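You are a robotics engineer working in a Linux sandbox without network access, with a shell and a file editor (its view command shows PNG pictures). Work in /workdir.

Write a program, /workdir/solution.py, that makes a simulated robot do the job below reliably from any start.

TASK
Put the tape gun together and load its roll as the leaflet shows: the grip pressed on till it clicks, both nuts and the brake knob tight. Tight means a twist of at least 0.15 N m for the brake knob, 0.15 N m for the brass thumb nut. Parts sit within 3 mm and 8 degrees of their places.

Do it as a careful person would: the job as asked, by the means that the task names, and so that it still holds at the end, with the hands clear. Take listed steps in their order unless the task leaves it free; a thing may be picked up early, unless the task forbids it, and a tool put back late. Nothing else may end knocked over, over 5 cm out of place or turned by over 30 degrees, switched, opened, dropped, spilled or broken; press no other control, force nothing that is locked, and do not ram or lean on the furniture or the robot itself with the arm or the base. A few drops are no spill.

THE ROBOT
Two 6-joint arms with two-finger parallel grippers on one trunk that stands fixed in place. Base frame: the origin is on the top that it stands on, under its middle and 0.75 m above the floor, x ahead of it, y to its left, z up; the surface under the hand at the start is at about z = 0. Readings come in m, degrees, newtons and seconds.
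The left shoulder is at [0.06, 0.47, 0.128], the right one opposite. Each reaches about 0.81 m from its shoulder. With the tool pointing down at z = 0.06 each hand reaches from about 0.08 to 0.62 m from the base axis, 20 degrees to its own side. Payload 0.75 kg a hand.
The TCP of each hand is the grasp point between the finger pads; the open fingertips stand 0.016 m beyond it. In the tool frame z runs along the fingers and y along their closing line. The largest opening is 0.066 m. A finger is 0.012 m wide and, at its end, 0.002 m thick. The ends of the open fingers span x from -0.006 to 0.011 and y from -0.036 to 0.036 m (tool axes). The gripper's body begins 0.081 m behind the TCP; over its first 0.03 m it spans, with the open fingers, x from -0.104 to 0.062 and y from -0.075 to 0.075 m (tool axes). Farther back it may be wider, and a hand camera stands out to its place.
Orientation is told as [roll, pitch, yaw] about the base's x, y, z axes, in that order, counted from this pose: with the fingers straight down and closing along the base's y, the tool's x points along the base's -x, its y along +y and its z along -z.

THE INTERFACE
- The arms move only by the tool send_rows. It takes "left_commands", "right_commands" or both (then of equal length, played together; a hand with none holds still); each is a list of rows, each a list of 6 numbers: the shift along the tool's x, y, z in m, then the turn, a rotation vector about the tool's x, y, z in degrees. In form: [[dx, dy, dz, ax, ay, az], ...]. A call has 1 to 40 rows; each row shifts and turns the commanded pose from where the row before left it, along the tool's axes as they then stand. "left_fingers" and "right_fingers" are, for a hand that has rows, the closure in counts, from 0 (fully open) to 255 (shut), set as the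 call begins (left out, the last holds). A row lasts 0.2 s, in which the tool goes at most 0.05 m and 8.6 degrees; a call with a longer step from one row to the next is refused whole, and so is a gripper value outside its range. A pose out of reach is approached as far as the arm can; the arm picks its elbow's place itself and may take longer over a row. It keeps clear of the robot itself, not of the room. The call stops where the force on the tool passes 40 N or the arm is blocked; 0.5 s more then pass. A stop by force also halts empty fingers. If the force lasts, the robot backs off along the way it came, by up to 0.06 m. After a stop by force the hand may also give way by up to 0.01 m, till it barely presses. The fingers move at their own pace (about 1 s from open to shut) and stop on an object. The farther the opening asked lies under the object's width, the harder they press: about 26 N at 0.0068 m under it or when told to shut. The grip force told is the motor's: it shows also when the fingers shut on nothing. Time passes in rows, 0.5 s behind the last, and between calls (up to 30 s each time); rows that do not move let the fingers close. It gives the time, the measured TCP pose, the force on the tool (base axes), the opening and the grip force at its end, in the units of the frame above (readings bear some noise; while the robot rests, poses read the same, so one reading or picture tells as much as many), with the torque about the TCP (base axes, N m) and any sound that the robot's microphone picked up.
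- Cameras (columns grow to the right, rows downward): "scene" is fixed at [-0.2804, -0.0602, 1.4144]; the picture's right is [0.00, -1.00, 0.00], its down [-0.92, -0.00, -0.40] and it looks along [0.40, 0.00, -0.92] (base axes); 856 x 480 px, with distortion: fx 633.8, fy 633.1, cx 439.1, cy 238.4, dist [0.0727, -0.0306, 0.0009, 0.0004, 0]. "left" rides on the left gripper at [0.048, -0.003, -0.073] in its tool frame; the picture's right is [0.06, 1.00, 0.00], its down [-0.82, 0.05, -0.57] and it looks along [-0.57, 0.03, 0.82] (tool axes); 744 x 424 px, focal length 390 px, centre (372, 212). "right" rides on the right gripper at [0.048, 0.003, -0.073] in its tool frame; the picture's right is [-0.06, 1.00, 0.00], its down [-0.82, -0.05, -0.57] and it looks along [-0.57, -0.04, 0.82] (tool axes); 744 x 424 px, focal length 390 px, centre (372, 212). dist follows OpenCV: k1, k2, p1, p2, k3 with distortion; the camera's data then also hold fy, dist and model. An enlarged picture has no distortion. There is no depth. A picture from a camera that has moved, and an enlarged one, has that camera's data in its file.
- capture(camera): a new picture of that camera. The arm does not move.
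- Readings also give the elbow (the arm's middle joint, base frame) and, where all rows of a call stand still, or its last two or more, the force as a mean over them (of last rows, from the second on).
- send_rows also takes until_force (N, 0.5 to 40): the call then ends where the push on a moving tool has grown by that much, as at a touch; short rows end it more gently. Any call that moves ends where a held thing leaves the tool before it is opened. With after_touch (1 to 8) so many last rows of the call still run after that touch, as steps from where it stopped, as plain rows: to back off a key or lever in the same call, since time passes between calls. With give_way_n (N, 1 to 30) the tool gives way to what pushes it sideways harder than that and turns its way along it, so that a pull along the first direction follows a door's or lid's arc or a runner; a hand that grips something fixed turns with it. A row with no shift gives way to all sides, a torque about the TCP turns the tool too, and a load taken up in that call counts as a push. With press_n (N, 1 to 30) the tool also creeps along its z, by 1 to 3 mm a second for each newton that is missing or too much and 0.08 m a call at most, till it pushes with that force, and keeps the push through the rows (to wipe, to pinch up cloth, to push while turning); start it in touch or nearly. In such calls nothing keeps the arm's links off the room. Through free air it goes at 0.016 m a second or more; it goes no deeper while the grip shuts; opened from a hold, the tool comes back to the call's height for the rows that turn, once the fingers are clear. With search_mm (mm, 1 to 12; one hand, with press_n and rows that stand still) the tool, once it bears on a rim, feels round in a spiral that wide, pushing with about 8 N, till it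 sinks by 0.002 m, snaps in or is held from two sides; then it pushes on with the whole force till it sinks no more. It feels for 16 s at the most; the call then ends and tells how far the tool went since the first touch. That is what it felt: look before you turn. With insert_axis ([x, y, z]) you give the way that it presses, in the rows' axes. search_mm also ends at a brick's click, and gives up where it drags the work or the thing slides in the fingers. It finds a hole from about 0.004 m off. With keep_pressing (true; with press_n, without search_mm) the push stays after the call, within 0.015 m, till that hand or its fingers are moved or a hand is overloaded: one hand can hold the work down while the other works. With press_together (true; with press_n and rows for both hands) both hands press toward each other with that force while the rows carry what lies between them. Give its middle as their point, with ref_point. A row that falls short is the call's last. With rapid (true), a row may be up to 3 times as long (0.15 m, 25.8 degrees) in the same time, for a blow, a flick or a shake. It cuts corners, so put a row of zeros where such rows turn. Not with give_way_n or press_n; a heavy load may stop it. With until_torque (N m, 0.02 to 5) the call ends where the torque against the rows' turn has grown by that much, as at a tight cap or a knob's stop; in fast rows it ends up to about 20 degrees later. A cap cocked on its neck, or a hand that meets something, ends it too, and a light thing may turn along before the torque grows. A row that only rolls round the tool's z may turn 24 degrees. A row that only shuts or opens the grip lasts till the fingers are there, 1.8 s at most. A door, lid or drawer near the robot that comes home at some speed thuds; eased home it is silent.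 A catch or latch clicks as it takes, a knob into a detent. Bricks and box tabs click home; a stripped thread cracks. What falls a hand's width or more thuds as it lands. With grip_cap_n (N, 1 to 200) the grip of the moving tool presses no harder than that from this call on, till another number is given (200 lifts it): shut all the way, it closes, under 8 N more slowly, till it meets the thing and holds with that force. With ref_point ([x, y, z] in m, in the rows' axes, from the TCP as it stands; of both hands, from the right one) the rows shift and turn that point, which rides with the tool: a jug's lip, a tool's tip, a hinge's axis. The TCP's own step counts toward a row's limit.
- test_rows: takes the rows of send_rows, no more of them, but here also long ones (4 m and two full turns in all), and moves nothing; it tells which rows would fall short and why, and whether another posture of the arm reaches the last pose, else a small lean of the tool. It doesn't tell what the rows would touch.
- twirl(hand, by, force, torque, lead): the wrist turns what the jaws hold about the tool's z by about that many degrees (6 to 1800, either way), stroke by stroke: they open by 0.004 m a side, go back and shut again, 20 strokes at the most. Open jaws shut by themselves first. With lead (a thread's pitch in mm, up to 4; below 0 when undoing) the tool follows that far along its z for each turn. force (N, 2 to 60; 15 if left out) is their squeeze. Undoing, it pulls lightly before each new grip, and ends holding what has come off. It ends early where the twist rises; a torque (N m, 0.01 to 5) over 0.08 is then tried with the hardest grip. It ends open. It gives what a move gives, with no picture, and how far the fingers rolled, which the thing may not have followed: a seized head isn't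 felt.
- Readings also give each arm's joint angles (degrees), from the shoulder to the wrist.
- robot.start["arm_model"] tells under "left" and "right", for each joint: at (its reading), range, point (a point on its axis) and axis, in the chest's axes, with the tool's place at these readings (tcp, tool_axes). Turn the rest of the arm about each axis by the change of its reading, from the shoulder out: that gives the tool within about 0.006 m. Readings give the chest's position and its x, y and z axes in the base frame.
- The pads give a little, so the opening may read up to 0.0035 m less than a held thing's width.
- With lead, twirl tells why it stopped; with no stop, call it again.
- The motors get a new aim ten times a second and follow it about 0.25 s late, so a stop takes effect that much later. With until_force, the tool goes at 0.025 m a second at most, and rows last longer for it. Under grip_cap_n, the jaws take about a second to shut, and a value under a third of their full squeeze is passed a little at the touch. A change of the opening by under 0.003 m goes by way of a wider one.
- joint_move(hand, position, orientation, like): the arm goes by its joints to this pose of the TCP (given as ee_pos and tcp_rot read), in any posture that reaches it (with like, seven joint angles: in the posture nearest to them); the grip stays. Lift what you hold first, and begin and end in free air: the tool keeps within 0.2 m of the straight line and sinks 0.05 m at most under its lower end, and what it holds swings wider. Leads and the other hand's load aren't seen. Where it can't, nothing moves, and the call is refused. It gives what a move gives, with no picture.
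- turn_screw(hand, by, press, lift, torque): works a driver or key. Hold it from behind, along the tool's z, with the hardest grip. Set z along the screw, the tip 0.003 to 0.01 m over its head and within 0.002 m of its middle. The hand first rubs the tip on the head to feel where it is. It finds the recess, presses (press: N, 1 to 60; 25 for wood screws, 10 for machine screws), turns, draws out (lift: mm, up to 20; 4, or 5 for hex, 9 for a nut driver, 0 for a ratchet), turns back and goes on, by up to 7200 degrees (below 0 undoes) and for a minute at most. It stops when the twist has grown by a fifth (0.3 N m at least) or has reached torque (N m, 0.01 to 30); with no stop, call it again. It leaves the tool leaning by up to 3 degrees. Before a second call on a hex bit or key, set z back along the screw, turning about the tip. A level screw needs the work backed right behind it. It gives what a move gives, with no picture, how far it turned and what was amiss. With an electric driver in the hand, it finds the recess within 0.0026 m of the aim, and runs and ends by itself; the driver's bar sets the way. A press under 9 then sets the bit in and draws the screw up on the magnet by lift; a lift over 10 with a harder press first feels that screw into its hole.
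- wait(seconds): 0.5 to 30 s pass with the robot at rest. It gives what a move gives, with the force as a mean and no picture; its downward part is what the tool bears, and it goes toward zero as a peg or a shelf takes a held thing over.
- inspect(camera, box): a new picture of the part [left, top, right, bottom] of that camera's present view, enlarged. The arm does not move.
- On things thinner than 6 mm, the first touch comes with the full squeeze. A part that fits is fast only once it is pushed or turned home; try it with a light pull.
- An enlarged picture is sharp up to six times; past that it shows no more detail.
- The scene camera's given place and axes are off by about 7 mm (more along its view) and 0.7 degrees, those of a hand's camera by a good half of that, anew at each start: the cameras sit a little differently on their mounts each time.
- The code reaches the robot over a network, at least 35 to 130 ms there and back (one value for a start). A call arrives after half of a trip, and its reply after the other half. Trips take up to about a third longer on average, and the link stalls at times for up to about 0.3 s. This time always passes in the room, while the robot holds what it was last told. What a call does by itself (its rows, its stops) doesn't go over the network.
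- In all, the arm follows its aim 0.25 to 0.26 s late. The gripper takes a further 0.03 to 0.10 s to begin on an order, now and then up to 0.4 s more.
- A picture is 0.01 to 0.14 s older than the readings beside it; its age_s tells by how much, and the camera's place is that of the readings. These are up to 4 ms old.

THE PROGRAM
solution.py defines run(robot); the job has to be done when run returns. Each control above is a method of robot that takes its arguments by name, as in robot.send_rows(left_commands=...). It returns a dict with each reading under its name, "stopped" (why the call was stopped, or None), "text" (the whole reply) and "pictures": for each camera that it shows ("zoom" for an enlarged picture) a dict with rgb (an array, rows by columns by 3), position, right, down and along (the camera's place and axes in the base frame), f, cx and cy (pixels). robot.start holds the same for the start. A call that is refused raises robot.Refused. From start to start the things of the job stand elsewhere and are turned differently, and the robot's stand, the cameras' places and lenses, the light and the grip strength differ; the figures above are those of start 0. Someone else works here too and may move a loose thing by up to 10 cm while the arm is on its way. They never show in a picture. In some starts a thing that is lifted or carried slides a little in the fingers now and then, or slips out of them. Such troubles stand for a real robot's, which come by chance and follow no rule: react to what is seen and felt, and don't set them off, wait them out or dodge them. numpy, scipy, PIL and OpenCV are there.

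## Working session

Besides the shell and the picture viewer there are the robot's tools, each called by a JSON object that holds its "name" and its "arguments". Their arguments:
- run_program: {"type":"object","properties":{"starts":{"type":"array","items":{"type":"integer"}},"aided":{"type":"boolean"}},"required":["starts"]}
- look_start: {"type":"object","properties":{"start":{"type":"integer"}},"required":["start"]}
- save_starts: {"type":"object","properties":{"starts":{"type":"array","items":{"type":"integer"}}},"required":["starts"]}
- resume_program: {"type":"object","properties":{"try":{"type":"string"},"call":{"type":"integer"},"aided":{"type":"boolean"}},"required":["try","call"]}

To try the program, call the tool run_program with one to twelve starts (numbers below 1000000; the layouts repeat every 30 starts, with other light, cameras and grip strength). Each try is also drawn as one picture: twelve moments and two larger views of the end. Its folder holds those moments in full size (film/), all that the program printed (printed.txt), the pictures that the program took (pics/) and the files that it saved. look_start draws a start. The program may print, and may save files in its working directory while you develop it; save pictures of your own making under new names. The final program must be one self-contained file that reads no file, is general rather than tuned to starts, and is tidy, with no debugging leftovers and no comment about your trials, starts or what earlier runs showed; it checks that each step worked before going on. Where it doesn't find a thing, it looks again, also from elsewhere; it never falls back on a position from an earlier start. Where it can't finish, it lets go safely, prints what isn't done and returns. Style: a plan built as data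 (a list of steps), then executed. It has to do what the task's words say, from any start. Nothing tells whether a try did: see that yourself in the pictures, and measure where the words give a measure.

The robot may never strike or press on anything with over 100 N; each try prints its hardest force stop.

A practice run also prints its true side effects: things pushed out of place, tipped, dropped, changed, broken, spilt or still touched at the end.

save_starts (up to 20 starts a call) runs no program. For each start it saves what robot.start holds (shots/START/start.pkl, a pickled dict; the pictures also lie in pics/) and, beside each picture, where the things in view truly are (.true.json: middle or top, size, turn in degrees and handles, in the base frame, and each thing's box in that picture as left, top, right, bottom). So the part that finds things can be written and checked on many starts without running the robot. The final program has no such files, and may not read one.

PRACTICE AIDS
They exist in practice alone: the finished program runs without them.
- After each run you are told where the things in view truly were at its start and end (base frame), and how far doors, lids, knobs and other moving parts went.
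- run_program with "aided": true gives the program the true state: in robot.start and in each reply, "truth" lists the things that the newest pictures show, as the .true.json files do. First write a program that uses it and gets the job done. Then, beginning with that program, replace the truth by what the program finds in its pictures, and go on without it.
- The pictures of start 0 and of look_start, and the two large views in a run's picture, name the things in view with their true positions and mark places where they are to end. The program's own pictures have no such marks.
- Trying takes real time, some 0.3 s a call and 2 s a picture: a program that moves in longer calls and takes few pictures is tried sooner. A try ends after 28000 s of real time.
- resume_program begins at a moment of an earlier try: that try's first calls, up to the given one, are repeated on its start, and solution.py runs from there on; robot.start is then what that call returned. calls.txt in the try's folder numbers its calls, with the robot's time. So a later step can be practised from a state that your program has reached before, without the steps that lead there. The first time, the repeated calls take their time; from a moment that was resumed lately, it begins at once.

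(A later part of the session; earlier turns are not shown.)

```bash
cd /workdir; cat dev/src/c_world.py dev/src/d_arm.py
```

```text
# ------------------------------------------------------------------ sight

BENCH_END = 0.48       # beyond this stand the leaflet, with its drawings of the parts, and boxes


class View:
    """A picture of a hand's camera with the readings that go with it."""

    def __init__(self, hand, picture, opening):
        self.hand, self.opening = hand, opening
        self.image = picture["rgb"].astype(np.float32)
        self.image *= 80 / max(np.percentile(self.image[::4, ::4].mean(2), 75), 10)
        self.focus, self.centre = picture["f"], np.array([picture["cx"], picture["cy"]])
        u, _, v = np.linalg.svd(np.c_[picture["right"], picture["down"], picture["along"]])
        self.read_camera = pose(u @ v, picture["position"])
        self.fingers = [Finger(side, opening) for side in (-1, 1)]
        self.slopes = {}

    def pixels(self, points):
        return points[..., :2] / np.maximum(points[..., 2:], 1e-3) * self.focus + self.centre

    def holds(self, pixels, border=4):
        height, width = self.image.shape[:2]
        u, v = pixels[..., 0], pixels[..., 1]
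        return (u > border) & (u < width - border) & (v > border) & (v < height - border)

    def project(self, relative, rows):
        """Edge samples in the camera's axes, their pixels and their outward normals in the picture."""
        points = moved(relative, rows[:, :3])
        pixels = self.pixels(points)
        along = self.pixels(points + 0.1 * MM * rows[:, 3:6] @ relative[:3, :3].T) - pixels
        along /= np.linalg.norm(along, axis=1, keepdims=True) + 1e-12
        return points, pixels, np.c_[-along[:, 1], along[:, 0]]

    def colours(self, pixels, image=None):
        return cv2.remap(self.image if image is None else image, (pixels - 0.5).astype(np.float32), None,
                         cv2.INTER_LINEAR, borderMode=cv2.BORDER_REPLICATE)

    def support(self, relative, rows, shifts, blur):
        """How well the edges agree with the picture at each of these shifts in the camera's axes."""
        if blur not in self.slopes:
            soft = cv2.GaussianBlur(self.image, None, blur)
            self.slopes[blur] = [cv2.Sobel(soft, cv2.CV_32F, 1 - k, k) * blur / 3 for k in (0, 1)]
        points, _, normals = self.project(relative, rows)
        pixels = self.pixels(points.astype(np.float32) + shifts[:, None].astype(np.float32))
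        sideways, downward = (self.colours(pixels, slope) for slope in self.slopes[blur])
        inward = -sideways * normals[:, :1] - downward * normals[:, 1:]
        along = np.square(sideways * normals[:, 1:] - downward * normals[:, :1]).sum(2)
        tinted, across = (inward * rows[:, 6:9]).sum(2), np.square(inward).sum(2)
        signed = np.where(rows[:, 6:9].any(1), np.clip(tinted * np.abs(tinted) * 2, -across, across), across)
        evidence = (signed - along) / (across + along + 30) * self.holds(pixels)
        return evidence @ rows[:, 9] / (rows[:, 9].sum() + 5)

    def find_edges(self, pixels, normals, tints, reach):
        """How far along each normal the likeliest edge lies; nan where there is none."""
        if not len(pixels):
            return np.zeros(0)
        steps = np.arange(-reach - 2, reach + 2.01, 0.5)
        profile = 0
        for aside in (-1.2, 0, 1.2):
            grid = pixels[:, None] + aside * normals[:, None, ::-1] * (-1, 1) + steps[:, None] * normals[:, None]
            profile = profile + self.colours(grid) / 3
        change = (profile[:, :-4] + profile[:, 1:-3] - profile[:, 3:-1] - profile[:, 4:]) / 3
        strength = np.where(tints.any(1)[:, None], np.einsum("nsc,nc->ns", change, tints),
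                            np.linalg.norm(change, axis=2))
        before, here, after, steps = strength[:, :-2], strength[:, 1:-1], strength[:, 2:], steps[3:-3]
        peaks = (here >= before) & (here > after) & (here > 3)
        score = np.where(peaks, np.sqrt(np.abs(here)) * np.exp(-0.5 * (steps / (0.8 * reach)) ** 2), 0)
        best = np.arange(len(pixels)), score.argmax(1)
        finer = 0.25 * (before - after)[best] / np.minimum((before - 2 * here + after)[best], -1e-6)
        return np.where(score[best] > 0, steps[best[1]] + finer, np.nan)


@dataclass
class Fit:
    """The filter's state after a picture, and for each thing how many edges are in sight and how many agree."""
    mean: np.ndarray
    spread: np.ndarray
    visible: dict
    agreeing: dict

    def shows(self, name, share):
        return self.agreeing[name] >= max(share * self.visible[name], 15)

    def share(self):
        return sum(self.agreeing.values()) / max(sum(self.visible.values()), 1)

    def merit(self):
        return self.share() * sum(self.agreeing.values())


def sigmas(across, up, tilt, turn):
    """Standard deviations of a pose, from mm and degrees."""
    return np.array([across * MM, across * MM, up * MM, tilt * DEG, tilt * DEG, turn * DEG])


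def resting(name):
    """How little is known of a thing that has just been spotted: the frame lies on the table."""
    return sigmas(30, 0.05, 0.03, 5) if name == "frame" else sigmas(8, 6, 0.5, 8 if name in PERIOD else 0.01)


def kind_of(name):
    return "nut" if name.endswith("nut") else name


class World:
    """Where things are, and how the arms and cameras differ from their readings."""

    def __init__(self):
        self.mean, self.spread = np.zeros(0), np.zeros((0, 0))
        self.slots, self.things, self.read_tool, self.given_mount = {}, {}, {}, {}

    def unknown(self, name, deviations):
        """Starts these entries of the state afresh."""
        if name not in self.slots:
            self.slots[name] = np.arange(len(deviations)) + len(self.mean)
            self.mean = np.pad(self.mean, (0, len(deviations)))
            self.spread = np.pad(self.spread, (0, len(deviations)))
        slot = self.slots[name]
        self.mean[slot] = self.spread[slot, :] = self.spread[:, slot] = 0
        self.loosen(name, deviations)

    def loosen(self, name, deviations):
        self.spread[self.slots[name], self.slots[name]] += np.square(deviations)

    def add_arm(self, hand, read_tool, view):
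        self.read_tool[hand] = read_tool
        self.given_mount[hand] = inverse(read_tool) @ view.read_camera
        self.unknown((hand, "joints"), np.array([1.5, 1.5, 1.5, 3.5, 3, 3, 1.5]) * DEG)
        self.unknown((hand, "mount"), sigmas(4, 6, 0.5, 0.5))
        self.unknown((hand, "shake"), sigmas(0.15, 0.2, 0.04, 0.04))

    def put(self, name, parent, base, deviations):
        """A thing is now at 'base' in its parent: a hand, another thing or, with None, the room."""
        self.things[name] = parent, base
        self.unknown(name, deviations)

    def parent(self, name):
        return self.things[name][0]

    def joint_errors(self, hand, q, mean):
        errors = mean[self.slots[hand, "joints"]]
        return errors[:6] + np.array([0, errors[6] * np.sin(q[1]), 0, 0, 0, 0])

    def tool(self, hand, mean=None):
        mean = self.mean if mean is None else mean
        q = joints_for(hand, self.read_tool[hand])
        true = forward(hand, q + self.joint_errors(hand, q, mean))
        return true @ inverse(forward(hand, q)) @ self.read_tool[hand] @ motion(mean[self.slots[hand, "shake"]])

    def reading_for(self, hand, tool):
        """What the readings say when the tool truly has this pose."""
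        q = joints_for(hand, tool)
        return forward(hand, q - self.joint_errors(hand, q, self.mean))

    def mount(self, hand, mean):
        return self.given_mount[hand] @ motion(mean[self.slots[hand, "mount"]])

    def camera(self, hand, mean=None):
        mean = self.mean if mean is None else mean
        return self.tool(hand, mean) @ self.mount(hand, mean)

    def local(self, name, mean=None):
        return self.things[name][1] @ motion((self.mean if mean is None else mean)[self.slots[name]])

    def place(self, name, mean=None):
        if name is None:
            return np.eye(4)
        if name in HANDS:
            return self.tool(name, mean)
        return self.place(self.parent(name), mean) @ self.local(name, mean)

    def attend(self, view):
        """Takes over the arm's readings from a picture."""
        self.read_tool[view.hand] = view.read_camera @ inverse(self.given_mount[view.hand])
        self.unknown((view.hand, "shake"), sigmas(0.15, 0.2, 0.04, 0.04))
        self.loosen((view.hand, "joints"), np.full(7, 0.01 * DEG))

    def behind_fingers(self, view, points, mean):
        """Which points, in the camera's axes, the fingers hide."""
        mount = self.mount(view.hand, mean)
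        solids = [planes for finger in view.fingers for planes in (finger.planes, finger.root)]
        return blocked(solids, mount[:3, 3], moved(mount, points), 0.8 * MM, 0.8 * MM)

    def visible_edges(self, view, name, mean):
        camera = self.camera(view.hand, mean)
        relative = inverse(camera) @ self.place(name, mean)
        if name in HANDS:
            rows = np.vstack([finger.rows for finger in view.fingers])
            return rows[view.holds(view.project(relative, rows)[1])]
        rows = SHAPES[kind_of(name)].edges(inverse(relative)[:3, 3])
        points = moved(relative, rows[:, :3])
        seen = view.holds(view.pixels(points)) & ~self.behind_fingers(view, points, mean)
        for other in self.things:
            back = inverse(self.place(other, mean)) @ camera
            wider, higher = (-0.5 * MM, -0.3 * MM) if other == name else (1.0 * MM, -0.4 * MM)
            seen[seen] = ~blocked(SHAPES[kind_of(other)].solids, back[:3, 3], moved(back, points[seen]), wider, higher)
        return rows[seen]

    def sensitivities(self, hand, names, mean):
        """How each thing moves before the camera (shift, turn) with each entry of the state."""
        def relatives(state):
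            back = inverse(self.camera(hand, state))
            return [back @ self.place(name, state) for name in names]

        blocks = {(hand, "joints"), (hand, "mount"), (hand, "shake")}
        for name in names:
            while name in self.things:
                blocks.add(name)
                name = self.parent(name)
        undo = [inverse(matrix) for matrix in relatives(mean)]
        result = np.zeros((len(names), 6, len(mean)))
        for entry in np.concatenate([self.slots[block] for block in blocks]):
            state = mean.copy()
            state[entry] += 1e-5
            for k, matrix in enumerate(relatives(state)):
                step = matrix @ undo[k]
                result[k, :, entry] = np.r_[step[:3, 3], step[2, 1], step[0, 2], step[1, 0]] / 1e-5
        return result

    def fit(self, view, names, reach=6, start=None):
        """Moves the state till the outlines of these things (a hand's name: its fingers) lie on the edges."""
        root = np.linalg.cholesky(self.spread + 1e-14 * np.eye(len(self.mean)))
        mean = self.mean.copy() if start is None else start.copy()
        for reach in [*np.geomspace(reach, 2.5, round(2 * np.log(reach))), 2.5]:
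            targets, slopes = [], self.sensitivities(view.hand, names, mean) @ root
            back = inverse(self.camera(view.hand, mean))
            for name in names:
                rows = self.visible_edges(view, name, mean)
                _, pixels, normals = view.project(back @ self.place(name, mean), rows)
                found = view.find_edges(pixels, normals, rows[:, 6:9], reach)
                targets.append((rows, normals, (pixels * normals).sum(1) + found))
            for _ in range(3):
                white = np.linalg.solve(root, mean - self.mean)
                matrix, pull, misses = np.eye(len(mean)), white.copy(), []
                back = inverse(self.camera(view.hand, mean))
                for name, slope, (rows, normals, goal) in zip(names, slopes, targets):
                    points = moved(back @ self.place(name, mean), rows[:, :3])
                    misses.append(np.nan_to_num((view.pixels(points) * normals).sum(1) - goal, nan=1e3))
                    push = np.c_[normals, -(normals * points[:, :2]).sum(1) / points[:, 2]] * view.focus / points[:, 2:]
                    push = np.c_[push, np.cross(points, push)]
                    weight = rows[:, 9] * np.isfinite(goal) / (1 + (misses[-1] / max(0.7, reach / 4)) ** 2)
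                    matrix += slope.T @ (push.T @ (push * weight[:, None])) @ slope
                    pull += slope.T @ (push.T @ (weight * misses[-1]))
                mean = mean - root @ np.linalg.solve(matrix, pull)
        visible = {name: rows[:, 9].sum() for name, (rows, _, _) in zip(names, targets)}
        agreeing = {name: rows[np.abs(miss) < 1.2, 9].sum() for name, miss, (rows, _, _) in zip(names, misses, targets)}
        return Fit(mean, root @ np.linalg.solve(matrix, root.T), visible, agreeing)

    def accept(self, view, fit, share):
        """Takes in those things of a fit that show, and returns their names."""
        while True:
            shown = [name for name in fit.visible if fit.shows(name, share)]
            if len(shown) == len(fit.visible):
                self.mean, self.spread = fit.mean, fit.spread
            if len(shown) in (0, len(fit.visible)):
                return shown
            fit = self.fit(view, shown, 3, fit.mean)

    def track(self, view, names, reach=6, share=0.5):
        """Looks for these things where they are expected."""
        return self.accept(view, self.fit(view, names, reach), share)

    def follow(self, view, names, slide):
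        """Tracks these things; if they agree badly, the first may have slid by about these deviations."""
        fit = self.fit(view, names, 8)
        if fit.share() < 0.8 and sum(fit.visible.values()) >= 15:
            self.loosen(names[0], slide)
            steps = np.eye(len(self.mean))[self.slots[names[0]]] * slide[:, None]
            starts = [self.mean] + [self.mean + sign * step for step in steps if step.any() for sign in (1, -1)]
            other = max((self.fit(view, names, 10, start) for start in starts), key=Fit.merit)
            fit = other if other.merit() > 1.1 * fit.merit() else fit
        return self.accept(view, fit, 0.5)

    def find(self, view, names, anchor, span, turn):
        """Seeks the first of these things, by the look of one that is fixed to it, within span and turn."""
        link = inverse(self.place(anchor)) @ self.place(names[0])
        fits = [self.fit(view, names, 10, self.state_with(names[0], levelled(place @ link)))
                for place in self.candidates(view, anchor, levelled(self.place(anchor)), span, turn)]
        fits = [fit for fit in fits if fit.share() > 0.6 and fit.shows(anchor, 0.6)]
        return bool(fits and self.accept(view, max(fits, key=Fit.merit), 0.5))

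    def discover(self, view, name, around, span, turn=np.pi):
        """Looks for a loose thing near a place, forgetting where it was."""
        best = None
        for place in self.candidates(view, name, around, span, turn):
            if not self.taken(name, place):
                trial = copy.deepcopy(self)
                trial.put(name, None, place, resting(name))
                fit = trial.fit(view, [name], 8)
                trial.mean, trial.spread = fit.mean, fit.spread
                if fit.shows(name, 0.7) and (best is None or fit.share() > best[0] + 0.02):
                    best = fit.share(), trial
        if best:
            vars(self).update(vars(best[1]))
        return best is not None

    def taken(self, name, place):
        """Whether another thing is known to be there."""
        return any(other not in (name, "frame") and distance(self.place(other), place) < 12 * MM
                   and self.parent(other) is None for other in self.things)

    def state_with(self, name, place):
        """The state in which this thing has that place in the room."""
        parent, base = self.things[name]
        change = inverse(self.place(parent) @ base) @ place
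        state = self.mean.copy()
        state[self.slots[name]] = np.r_[change[:3, 3], rotation_vector(change)]
        return state

    def candidates(self, view, name, around, span, turn, most=4):
        """The places that best match the picture, within span and turn of an upright place."""
        shape, period = SHAPES[kind_of(name)], PERIOD.get(name, 0) * DEG
        grain = np.clip(shape.radius / 12, 1 * MM, 4 * MM)
        back = inverse(self.camera(view.hand))
        blur = max(0.7, round(0.7 * grain * view.focus / np.linalg.norm((back @ around)[:3, 3]), 1))
        line = np.arange(-span, span + grain / 2, grain)
        spots = around[:3, 3] + np.stack(np.meshgrid(line, line, [0]), -1).reshape(-1, 3)
        spots = spots[spots[:, 0] < BENCH_END]
        ring = np.c_[circle(shape.paint.radius, corners=6), np.full(6, shape.paint.z)] * MM
        pixels = view.pixels(moved(back, spots[:, None] + ring)).reshape(-1, 6, 2)
        painted = [shape.paint.matches(view.colours(some)) & view.holds(some)
                   for some in np.array_split(pixels, len(pixels) // 20000 + 1) if len(some)]
        spots = spots[np.vstack(painted).sum(1) >= 3] if painted else spots
        reach = min(turn, period / 2)
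        turns = np.linspace(-reach, reach, 2 * int(np.ceil(reach * shape.radius / (2.2 * grain))) + 1)
        tiles = np.round((spots[:, :2] - around[:2, 3]) / 0.05) @ (1, 100)
        found = []
        for tile in np.unique(tiles):
            some = spots[tiles == tile]
            for angle in turns + heading(around):
                guess = upright(some.mean(0), angle)
                rows = shape.edges(inverse(back @ guess)[:3, 3])
                rows = rows[::len(rows) // 90 + 1]
                rows = rows[~blocked(shape.solids, inverse(back @ guess)[:3, 3], rows[:, :3], -0.5 * MM, -0.3 * MM)]
                scores = view.support(back @ guess, rows, (some - guess[:3, 3]) @ back[:3, :3].T, blur)
                found.append((scores.max(), upright(some[scores.argmax()], angle)))
        best = []
        for score, place in sorted(found, key=lambda entry: -entry[0]):
            if score > 0.12 and all(np.linalg.norm((place - other)[:2]) > 0.4 or distance(place, other) > 3 * grain
                                    for other in best) and len(best) < most:
                best.append(place)
        return best


# ----------------------------------------------------------------- motion

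SAG = 0.024            # how far under its aim the tool may stay on the way up
STILL = [0.0] * 6
SHAKE = np.array([0.25, 0, -0.5, 0.6, 0.7, 0]) * DEG   # joint swings that just overcome the friction


class Arm:
    """Moves one soft arm. Goals are true poses of the tool; 'aim' is what the motors are told."""

    def __init__(self, robot, world, hand):
        self.robot, self.world, self.hand = robot, world, hand
        self.sounds = []
        self.take(robot.start)
        self.aim, self.aim_known = self.read, False
        world.add_arm(hand, self.read, View(hand, robot.start["pictures"][hand], self.opening))

    def take(self, reply):
        rotation = Rotation.from_euler("xyz", reply[f"{self.hand}_tcp_rot"], degrees=True).as_matrix()
        self.read = self.world.read_tool[self.hand] = pose(rotation, reply[f"{self.hand}_ee_pos"]) @ DOWN
        self.opening, self.reply = reply[f"{self.hand}_gripper_width"], reply
        self.sounds += [line for line in reply.get("text", "").splitlines() if line.startswith("heard")]
        return reply

    def lose_aim(self):
        self.aim, self.aim_known = self.read, False

    def tool(self):
        return self.world.tool(self.hand)

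    def view(self):
        self.last_view = View(self.hand, self.robot.capture(camera=self.hand)["pictures"][self.hand], self.opening)
        self.world.attend(self.last_view)
        return self.last_view

    def send(self, rows, opening=None, **options):
        if opening is not None:
            options[f"{self.hand}_fingers"] = int(np.clip(round(255 * (1 - opening / FULL_OPENING)), 0, 255))
        return self.take(self.robot.send_rows(**{f"{self.hand}_commands": rows}, **options))

    def play(self, aims, stride=0.04, rest=1, opening=None):
        """Leads the aim through these poses."""
        rows = []
        for aim in aims:
            step = inverse(self.aim) @ aim
            count = int(max(np.linalg.norm(step[:3, 3]) / stride, np.linalg.norm(rotation_vector(step)) / (8 * DEG))) + 1
            start = self.aim
            for share in np.arange(1, count + 1) / count:
                following = between(start, aim, share)
                step, self.aim = inverse(self.aim) @ following, following
                rows.append(np.r_[step[:3, 3], rotation_vector(step) / DEG].tolist())
        rows += [STILL] * rest
        for first in range(0, len(rows), 40):
            if self.send(rows[first:first + 40], opening)["stopped"]:
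                self.lose_aim()
                raise Trouble(f"the {self.hand} arm was stopped: {self.reply['stopped']}")

    def set_fingers(self, opening):
        self.send([STILL], opening)

    def reachable(self, aim):
        """The pose, lowered as far as the arm needs to get there."""
        for drop in np.arange(0, 0.1, 0.003):
            if within_reach(self.hand, shift(z=-drop) @ aim, elbow=22):
                return shift(z=-drop) @ aim
        raise Trouble(f"a place is out of the {self.hand} arm's reach")

    def travel(self, goal, floor, opening=None):
        """Goes up to the floor's height if under it, across, and down to the goal."""
        start, end = self.aim, self.reachable(self.world.reading_for(self.hand, goal))
        first, last = joints_for(self.hand, start), joints_for(self.hand, end)
        count = int(max(distance(start, end) / 0.035, np.abs(last - first).max() / (7 * DEG))) + 1
        way = []
        for share in np.linspace(0, 1, count + 1):
            aim = pose(forward(self.hand, first + share * (last - first))[:3, :3], between(start, end, share)[:3, 3])
            way.append(self.reachable(at_height(aim, max(aim[2, 3], floor + SAG))))
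        self.play(way + [end], stride=0.045, rest=2, opening=opening)
        if not self.aim_known:
            angles = Rotation.from_matrix((end @ DOWN)[:3, :3]).as_euler("xyz", degrees=True)
            self.take(self.robot.joint_move(hand=self.hand, position=end[:3, 3].tolist(), orientation=angles.tolist(),
                                            like=self.reply[f"{self.hand}_joint angles"]))
            self.aim_known = True

    def miss(self, goal):
        """The shift and the turn, in the room's axes, that the tool lacks."""
        wanted = self.world.reading_for(self.hand, goal)
        return wanted[:3, 3] - self.read[:3, 3], rotation_vector(wanted @ inverse(self.read))

    def steered(self, goal, rise, gain=0.8):
        """The aim, raised by so much and corrected for what the tool lacks sideways and in its turn."""
        offset, turn = self.miss(goal)
        wanted = self.world.reading_for(self.hand, goal)
        aside = self.aim[:2, 3] + gain * offset[:2] - wanted[:2, 3]
        aside *= min(1, 9 * MM / (np.linalg.norm(aside) + 1e-9))
        spin = rotation_vector(motion([0, 0, 0, *gain * turn * (np.abs(turn) > 0.3 * DEG)]) @ self.aim @ inverse(wanted))
        spin *= min(1, 4 * DEG / (np.linalg.norm(spin) + 1e-9))
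        rotation = (motion([0, 0, 0, *spin]) @ wanted)[:3, :3]
        return self.reachable(pose(rotation, [*wanted[:2, 3] + aside, self.aim[2, 3] + rise]))

    def approach(self, goal, stride=0.02):
        """A short straight move that allows for how the tool has been trailing its aim."""
        self.play([self.steered(goal, self.miss(goal)[0][2], gain=1)], stride)

    def settle(self, goal, across=0.6 * MM, up=1.5 * MM, tries=8):
        """Creeps onto the goal."""
        for attempt in range(tries):
            offset, turn = self.miss(goal)
            if np.linalg.norm(offset[:2]) < across and abs(offset[2]) < up and np.linalg.norm(turn) < 0.8 * DEG:
                return
            stuck = attempt > 0 and abs(offset[2]) > up
            aim = self.steered(goal, 0.6 * offset[2] + stuck * np.sign(offset[2]) * 1.5 * MM)
            self.shake(aim) if attempt else self.play([aim])

    def shake(self, aim):
        """Ends on this aim after a fading shake, which frees the joints from their friction."""
        joints = joints_for(self.hand, aim)
        self.play([forward(self.hand, joints + swing * SHAKE) for swing in (1, -1, 0.75, -0.75, 0.5, -0.5, 0.25)] + [aim])

    def push(self):
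        """How far the aim lies under the tool; each mm beyond the first few presses with about 0.4 N."""
        return self.read[2, 3] - self.aim[2, 3]

    def bearing(self):
        """Whether something holds the tool up."""
        return self.reply[f"{self.hand}_ft_force"][2] > 6 or self.push() > 14 * MM

    def sink(self, goal, enough, step):
        """Goes down the goal's vertical till it is only so high above it or is held up; returns that height."""
        while True:
            height = -self.miss(goal)[0][2]
            if height <= enough or self.bearing():
                return height
            self.play([self.steered(goal, -min(step, max(height - enough, 2 * MM)), gain=0.7)], stride=6 * MM)

    def wrist(self):
        return joints_for(self.hand, self.aim)[5]

    def roll(self, angle, stride=23 * DEG, **options):
        """Turns the tool about its own axis, clockwise from above, and returns how far it got."""
        count, before, aim = int(abs(angle) / stride) + 1, joints_for(self.hand, self.read)[5], self.aim
        stopped = self.send([[0, 0, 0, 0, 0, angle / count / DEG]] * count + [STILL] * 2, **options)["stopped"]
        if not stopped:
            self.aim = aim @ about_z(angle)
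            return angle
        self.lose_aim()
        if "torque" not in stopped:
            raise Trouble(f"the {self.hand} arm was stopped: {stopped}")
        angle = joints_for(self.hand, self.read)[5] - before
        self.play([aim @ about_z(angle)])
        return angle

    def twist(self):
        """The torque that resists a clockwise turn."""
        return self.reply[f"{self.hand}_wrist_torque"][2]

    def lift(self, height):
        """Goes straight up by at least so much."""
        top = self.read[2, 3] + height
        for _ in range(3):
            self.play([self.reachable(at_height(self.aim, max(top + SAG, self.aim[2, 3] + top - self.read[2, 3])))],
                      stride=0.012)
            if self.read[2, 3] > top - 2 * MM:
                return
```

```bash
cd /workdir; sed -n 1,300p dev/src/e_job.py
```

```text
# ------------------------------------------------------------------ parts

@dataclass
class Hold:
    """How a part is gripped (mm, degrees): its width there, the fingertips' height above its bottom, the
    hand's turn from the part's, the spot gripped and how far along the tool's x that spot lies."""
    width: float
    tips: float
    yaw: float = 0
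    spot: tuple = (0, 0)
    along: float = TIP_X / MM

    def tool(self, half_turn=0.0):
        """The tool's pose in the part's frame."""
        return (shift(*np.multiply(self.spot, MM), self.tips * MM + TIP_Z) @ about_z(self.yaw * DEG + half_turn)
                @ DOWN @ shift(x=-self.along * MM))


@dataclass
class Part:
    """A part's seat on the frame, the height at which it meets its post and its thread's pitch (mm)."""
    seat: tuple
    entry: float
    hold: Hold
    pitch: float = 0
    clicks: bool = False

    def drop(self):
        """How far it goes down its post."""
        return (self.entry - self.seat[2]) * MM


PARTS = {
    "grip": Part((135.5, 5, HANDLE_TOP), PEG_TOP, Hold(34, 3.5), clicks=True),
    "guide roller": Part((*INNER_POST, PLATE_TOP), STUD_TOP, Hold(18, 32)),
    "press roller": Part((*MIDDLE_POST, PLATE_TOP), PIN_TOP, Hold(32, 32)),
    "wiper": Part((-5, -113, PLATE_TOP), STUD_TOP, Hold(16.5, 32, yaw=90)),
    "side bar": Part((*MIDDLE_POST, SHOULDER_TOP), STUD_TOP, Hold(24.3, 1, yaw=34.6)),
    "first nut": Part((*INNER_POST, SHOULDER_TOP + 6), STUD_TOP, Hold(24, 3.5, along=0), pitch=1),
    "second nut": Part((*CORNER_POST, SHOULDER_TOP + 6), STUD_TOP, Hold(24, 3.5, along=0), pitch=1),
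    "washer": Part((0, 0, PLATE_TOP), AXLE_TOP, Hold(40, 0.3)),
    "hub": Part((0, 0, 7.8), AXLE_TOP, Hold(22, 43.5)),
    "roll": Part((0, 0, 10.8), AXLE_TOP, Hold(17, 33, spot=(0, 46.5))),
    "disc": Part((0, 0, 60.8), AXLE_TOP, Hold(24, 4.5)),
    "spring": Part((0, 0, 70.8), AXLE_TOP, Hold(14, 3)),
    "knob": Part((0, 0, 80), AXLE_TOP, Hold(32, 3, yaw=90, along=0), pitch=1.25),
}

HANDLE_GRASP = shift(0.17, 0.005, 0.008) @ about_y(25 * DEG) @ shift(z=TIP_Z) @ DOWN
TIGHT = 0.15           # N m
STROKE_END = 150 * DEG


def symmetries(name):
    return np.arange(0, 360, PERIOD.get(name, 15)) * DEG


def seats(name):
    """The part's possible poses on the frame."""
    return [shift(*np.multiply(PARTS[name].seat, MM)) @ about_z(turn) for turn in symmetries(name)]


def doubt(name, across, up, tilt, turn):
    """Standard deviations of a part's pose; the turn of a round part is never in question."""
    return sigmas(across, up, tilt, turn if name in PERIOD else 0)


def above_tips(name):
    """How far the part stands up between the fingers that hold it."""
    return SHAPES[kind_of(name)].height - PARTS[name].hold.tips * MM


def finger_points(opening):
    """Points on both fingers, in the tool's frame."""
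    return np.array([(x, side * (opening / 2 / MM + y), 16 - up) for side in (-1, 1) for up in range(0, 61, 6)
                     for x in np.linspace(-1.7 - 0.354 * up, 8.4 + 0.2 * up, 4)
                     for y in (0.098 * up, 1.7 + 0.44 * up)]) * MM


# -------------------------------------------------------------------- job

class Job:
    def __init__(self, robot):
        self.world = World()
        self.arms = {hand: Arm(robot, self.world, hand) for hand in HANDS}
        self.staying = set()      # hands that are parked or hold the frame
        self.last_seen, self.origin = {}, {}

    # ---- getting about

    def held_by(self, hand):
        return [name for name in self.world.things if self.world.parent(name) == hand]

    def outline(self, name):
        return moved(self.world.place(name), SHAPES[kind_of(name)].points)

    def floor(self, hand, goal, start=None):
        """The least height of the tool at which it and its load pass over what stands on the way."""
        tool = self.arms[hand].tool()
        start = (tool if start is None else start)[:2, 3]
        own = np.vstack([moved(tool, finger_points(FULL_OPENING)), *map(self.outline, self.held_by(hand))]) - tool[:3, 3]
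        way = goal[:2, 3] - start
        top = 25 * MM
        for name in self.world.things:
            if self.world.parent(name) not in HANDS:
                points = self.outline(name)
                share = np.clip((points[:, :2] - start) @ way / (way @ way + 1e-9), 0, 1)
                apart = np.linalg.norm(points[:, :2] - start - share[:, None] * way, axis=1)
                top = points[apart < np.hypot(*own.T[:2]).max() + 10 * MM, 2].max(initial=top)
        return top + 10 * MM - own[:, 2].min()

    def go(self, hand, goal, opening=None):
        self.park(OTHER[hand])
        self.staying.discard(hand)
        self.arms[hand].travel(goal, self.floor(hand, goal), opening)

    def park(self, hand):
        if hand not in self.staying:
            goal = shift(0.22, 0.36 * SIDE[hand], 0.24) @ DOWN
            self.arms[hand].travel(goal, self.floor(hand, goal))
            self.staying.add(hand)

    def look_at(self, hand, point, away, yaw=0, pitch=20):
        """Takes a picture of a point from so far away, leaning toward the shoulder as far as the reach asks."""
        mount = self.world.mount(hand, self.world.mean)
        tool = about_z(yaw * DEG) @ about_y(pitch * DEG) @ DOWN
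        tool = shift(*point - (tool @ mount @ shift(z=away))[:3, 3]) @ tool
        axis = np.cross((0, 0, 1), shoulder(hand) - point)
        for slant in np.arange(0, 45, 4) * DEG:
            goal = turned_about(point, slant * axis / np.linalg.norm(axis)) @ tool
            goal = at_height(goal, max(goal[2, 3], self.floor(hand, goal, goal) + SAG))
            if within_reach(hand, goal, elbow=42) and goal[0, 3] > 0.12:
                self.go(hand, goal, FULL_OPENING)
                return self.arms[hand].view()
        return None

    def views(self, hand, point, viewpoints):
        """Pictures of a point, one after the other, from those viewpoints that the arm reaches."""
        return filter(None, (self.look_at(hand, point, *viewpoint) for viewpoint in viewpoints))

    # ---- finding things

    def assembly(self):
        return ["frame"] + [name for name in self.world.things if self.world.parent(name) == "frame"]

    def frame_middle(self):
        return (self.world.place("frame") @ shift(0.05, -0.05))[:3, 3]

    def calibrate(self, hand):
        """Learns the arm's and its camera's errors from the fingers and from views of the frame."""
        world, seen, fingers = self.world, 0, False
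        for viewpoint in ((0.33, 0, 15), (0.27, 25, 0), (0.24, -25, 25), (0.25, -70, 10), (0.2, -30, 0),
                          (0.2, 15, 15), (0.3, -45, 20), (0.3, 10, 10), (0.24, -10, 5)):
            known = "frame" in world.things
            middle = self.frame_middle() if known else np.array([0.28, 0, 0])
            view = self.look_at(hand, middle, *viewpoint)
            if view is None:
                continue
            fingers |= bool(world.track(view, [hand], reach=6 if fingers else 30, share=0.85))
            if known:
                seen += world.find(view, ["frame"], "frame", 0.06, 10 * DEG)
            else:
                seen += world.discover(view, "frame", shift(*middle), 0.18)
            if seen >= 6 and fingers:
                break
        if seen < 4 or not fingers:
            raise Trouble(f"the {hand} camera does not find the frame")

    def survey(self, hand):
        """Looks over this hand's side of the bench for the parts."""
        middle = np.array([0.28, 0.26 * SIDE[hand], 0.008])
        view = self.look_at(hand, middle, 0.33, 0, 25)
        for name in PARTS:
            if name not in self.world.things:
                self.world.discover(view, name, shift(*middle), 0.17)

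    def lose(self, name, why):
        """Forgets where a part is, so that it will be searched for."""
        self.last_seen[name] = self.world.place(name)[:2, 3]
        del self.world.things[name]
        return Trouble(f"the {name} {why}")

    def search(self, name):
        """Looks for a part round where it was last seen, then all over the bench."""
        spots = [(x, y) for y in (-0.36, -0.22, -0.07, 0.07, 0.22, 0.36) for x in (0.2, 0.34)]
        if name in self.last_seen:
            last = self.last_seen[name]
            spots = [last] + sorted(spots, key=lambda spot: np.linalg.norm(spot - last))
        for away, yaw in ((0.27, 0), (0.22, -50)):
            for x, y in spots:
                view = self.look_at("left" if y > 0 else "right", np.array([x, y, 0.008]), away, yaw, 25)
                if view and self.world.discover(view, name, shift(x, y, 0.008), 0.13):
                    return
        raise Trouble(f"the {name} is nowhere to be seen")

    def sight_frame(self, view):
        """Takes in the frame, which a touch may have shifted, and what is on it. Returns what shows."""
        self.world.loosen("frame", sigmas(0.7, 0, 0, 0.4))
        return self.world.follow(view, self.assembly(), sigmas(3.5, 0, 0, 2))

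    def locate_frame(self):
        """Finds the frame anew."""
        world = self.world
        for hand in HANDS:
            for view in self.views(hand, self.frame_middle(), ((0.27, 0, 20), (0.33, -35, 15), (0.33, 20, 10))):
                if "frame" in self.sight_frame(view):
                    return
                world.loosen("frame", sigmas(40, 0, 0, 10))
                if world.find(view, self.assembly(), "grip" if "grip" in self.assembly() else "frame", 0.12, 45 * DEG):
                    return
        raise Trouble("the frame is nowhere to be seen")

    def in_place(self, name, screwed_down):
        """Whether the part, as last seen, sits on its seat or, not yet screwed down, on its thread."""
        part, local = PARTS[name], self.world.local(name)
        off = local[:3, 3] - np.multiply(part.seat, MM)
        highest = part.drop() if part.pitch and not screwed_down else 2.5 * MM
        return np.linalg.norm(off[:2]) < 2.5 * MM and -3 * MM < off[2] < highest and lean(local) < 5 * DEG

    def shows_in_place(self, hand, name, screwed_down=False):
        """Looks at a mounted part, if need be from several sides."""
        if name not in self.sight_frame(self.arms[hand].view()):
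            point = (self.world.place(name) @ shift(z=SHAPES[kind_of(name)].height / 2))[:3, 3]
            views = self.views(hand, point, ((0.18, -10, 15), (0.2, -55, 10), (0.22, 25, 25)))
            if not any(name in self.sight_frame(view) for view in views):
                return False
        return self.in_place(name, screwed_down)

    # ---- choosing a grip

    def awkwardness(self, hand, tool, name, opening, rise):
        """The cost of a pose of the tool: infinite beyond reach, high near other things or facing the window."""
        if not (within_reach(hand, tool) and within_reach(hand, shift(z=rise) @ tool)):
            return np.inf
        points, gap = moved(tool, finger_points(opening)), 1.0
        for other in self.world.things:
            if other != name and self.world.parent(other) not in HANDS:
                local = moved(inverse(self.world.place(other)), points)
                for planes in SHAPES[kind_of(other)].solids:
                    beside = planes[np.abs(planes[:, 2]) < 0.5]
                    under = local[local[:, 2] < -planes[planes[:, 2].argmax(), 3] - 0.5 * MM]
                    gap = (under @ beside[:, :3].T + beside[:, 3]).max(1).min(initial=gap)
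        body = moved(tool, np.array([(x, y, -0.081) for x in (-0.104, 0.062) for y in (-0.075, 0.075)]))
        near_leaflet = (body[:, 0] - 0.5 * body[:, 2]).max() - 0.40
        yaw = heading(tool) / DEG
        return (abs(wrapped(yaw + 10, 360)) + 3 * max(0, 60 - abs(wrapped(yaw - 95, 360)))
                + 60 * max(0, 8 - gap / MM) + 10 * max(0, near_leaflet / MM))

    def best_end(self, hand, name, grasp, ends, rise):
        """The cheapest of these poses for a part held so: its cost and its index."""
        opening = (PARTS[name].hold.width + 10) * MM
        costs = [self.awkwardness(hand, end @ grasp, name, opening, rise) for end in ends]
        return min(costs), int(np.argmin(costs))

    def best_grip(self, name, ends, rise, hands=HANDS):
        """The cheapest way to take the part to one of these poses: cost, hand, the part's turn and the grasp."""
        starts = [self.world.place(name) @ about_z(turn) for turn in symmetries(name)]
        options = []
        for hand in hands:
            for grasp in PARTS[name].hold.tool(), PARTS[name].hold.tool(np.pi):
                cost, start = self.best_end(hand, name, grasp, starts, 0.04)
                options.append((cost + self.best_end(hand, name, grasp, ends, rise)[0],
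                                hand, symmetries(name)[start], grasp))
        return min(options, key=lambda option: option[0])

    def spare_places(self, name):
        """Free poses on the table, by the frame, that both hands reach; for a large part, where it came from."""
        others = np.vstack([self.outline(other)[:, :2] for other in self.world.things if other != name])

        def room(spot):
            reached = all(within_reach(hand, shift(*spot, 0.1) @ DOWN) for hand in HANDS)
            return reached * min(np.linalg.norm(others - spot, axis=1).min(), 0.07) - 0.1 * abs(spot[1])

        spot = max(((x, y) for x in np.arange(0.17, 0.4, 0.01) for y in np.arange(-0.07, 0.075, 0.01)), key=room)
        place = upright((*spot, 0), heading(self.world.place("frame")))
        if room(spot) < SHAPES[kind_of(name)].radius + 5 * MM:
            place = self.origin.get(name, place)
        return [place @ about_z(turn) for turn in symmetries(name)]

    # ---- handling

    def pick(self, name, hand, turn, grasp):
        world, arm, hold = self.world, self.arms[hand], PARTS[name].hold
        opening, clear = min((hold.width + 12) * MM, FULL_OPENING), above_tips(name)
        world.put(name, None, world.place(name) @ about_z(turn), resting(name))

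        def goal(rise=0.0):
            return shift(z=rise) @ levelled(world.place(name)) @ grasp

        self.go(hand, goal(clear + 0.04), FULL_OPENING)
        if not world.discover(arm.view(), name, levelled(world.place(name)), 0.02, 15 * DEG):
            raise self.lose(name, "is not where it was")
        arm.approach(goal(clear + 0.012))
        if name not in world.track(arm.view(), [name, hand]):
            raise self.lose(name, "is not where it was")
        arm.set_fingers(opening)
        arm.approach(goal(clear + 0.006))
        arm.sink(goal(), 5 * MM, 8 * MM)
        if name not in world.track(arm.view(), [name]):
            raise self.lose(name, "is not where it was")
```

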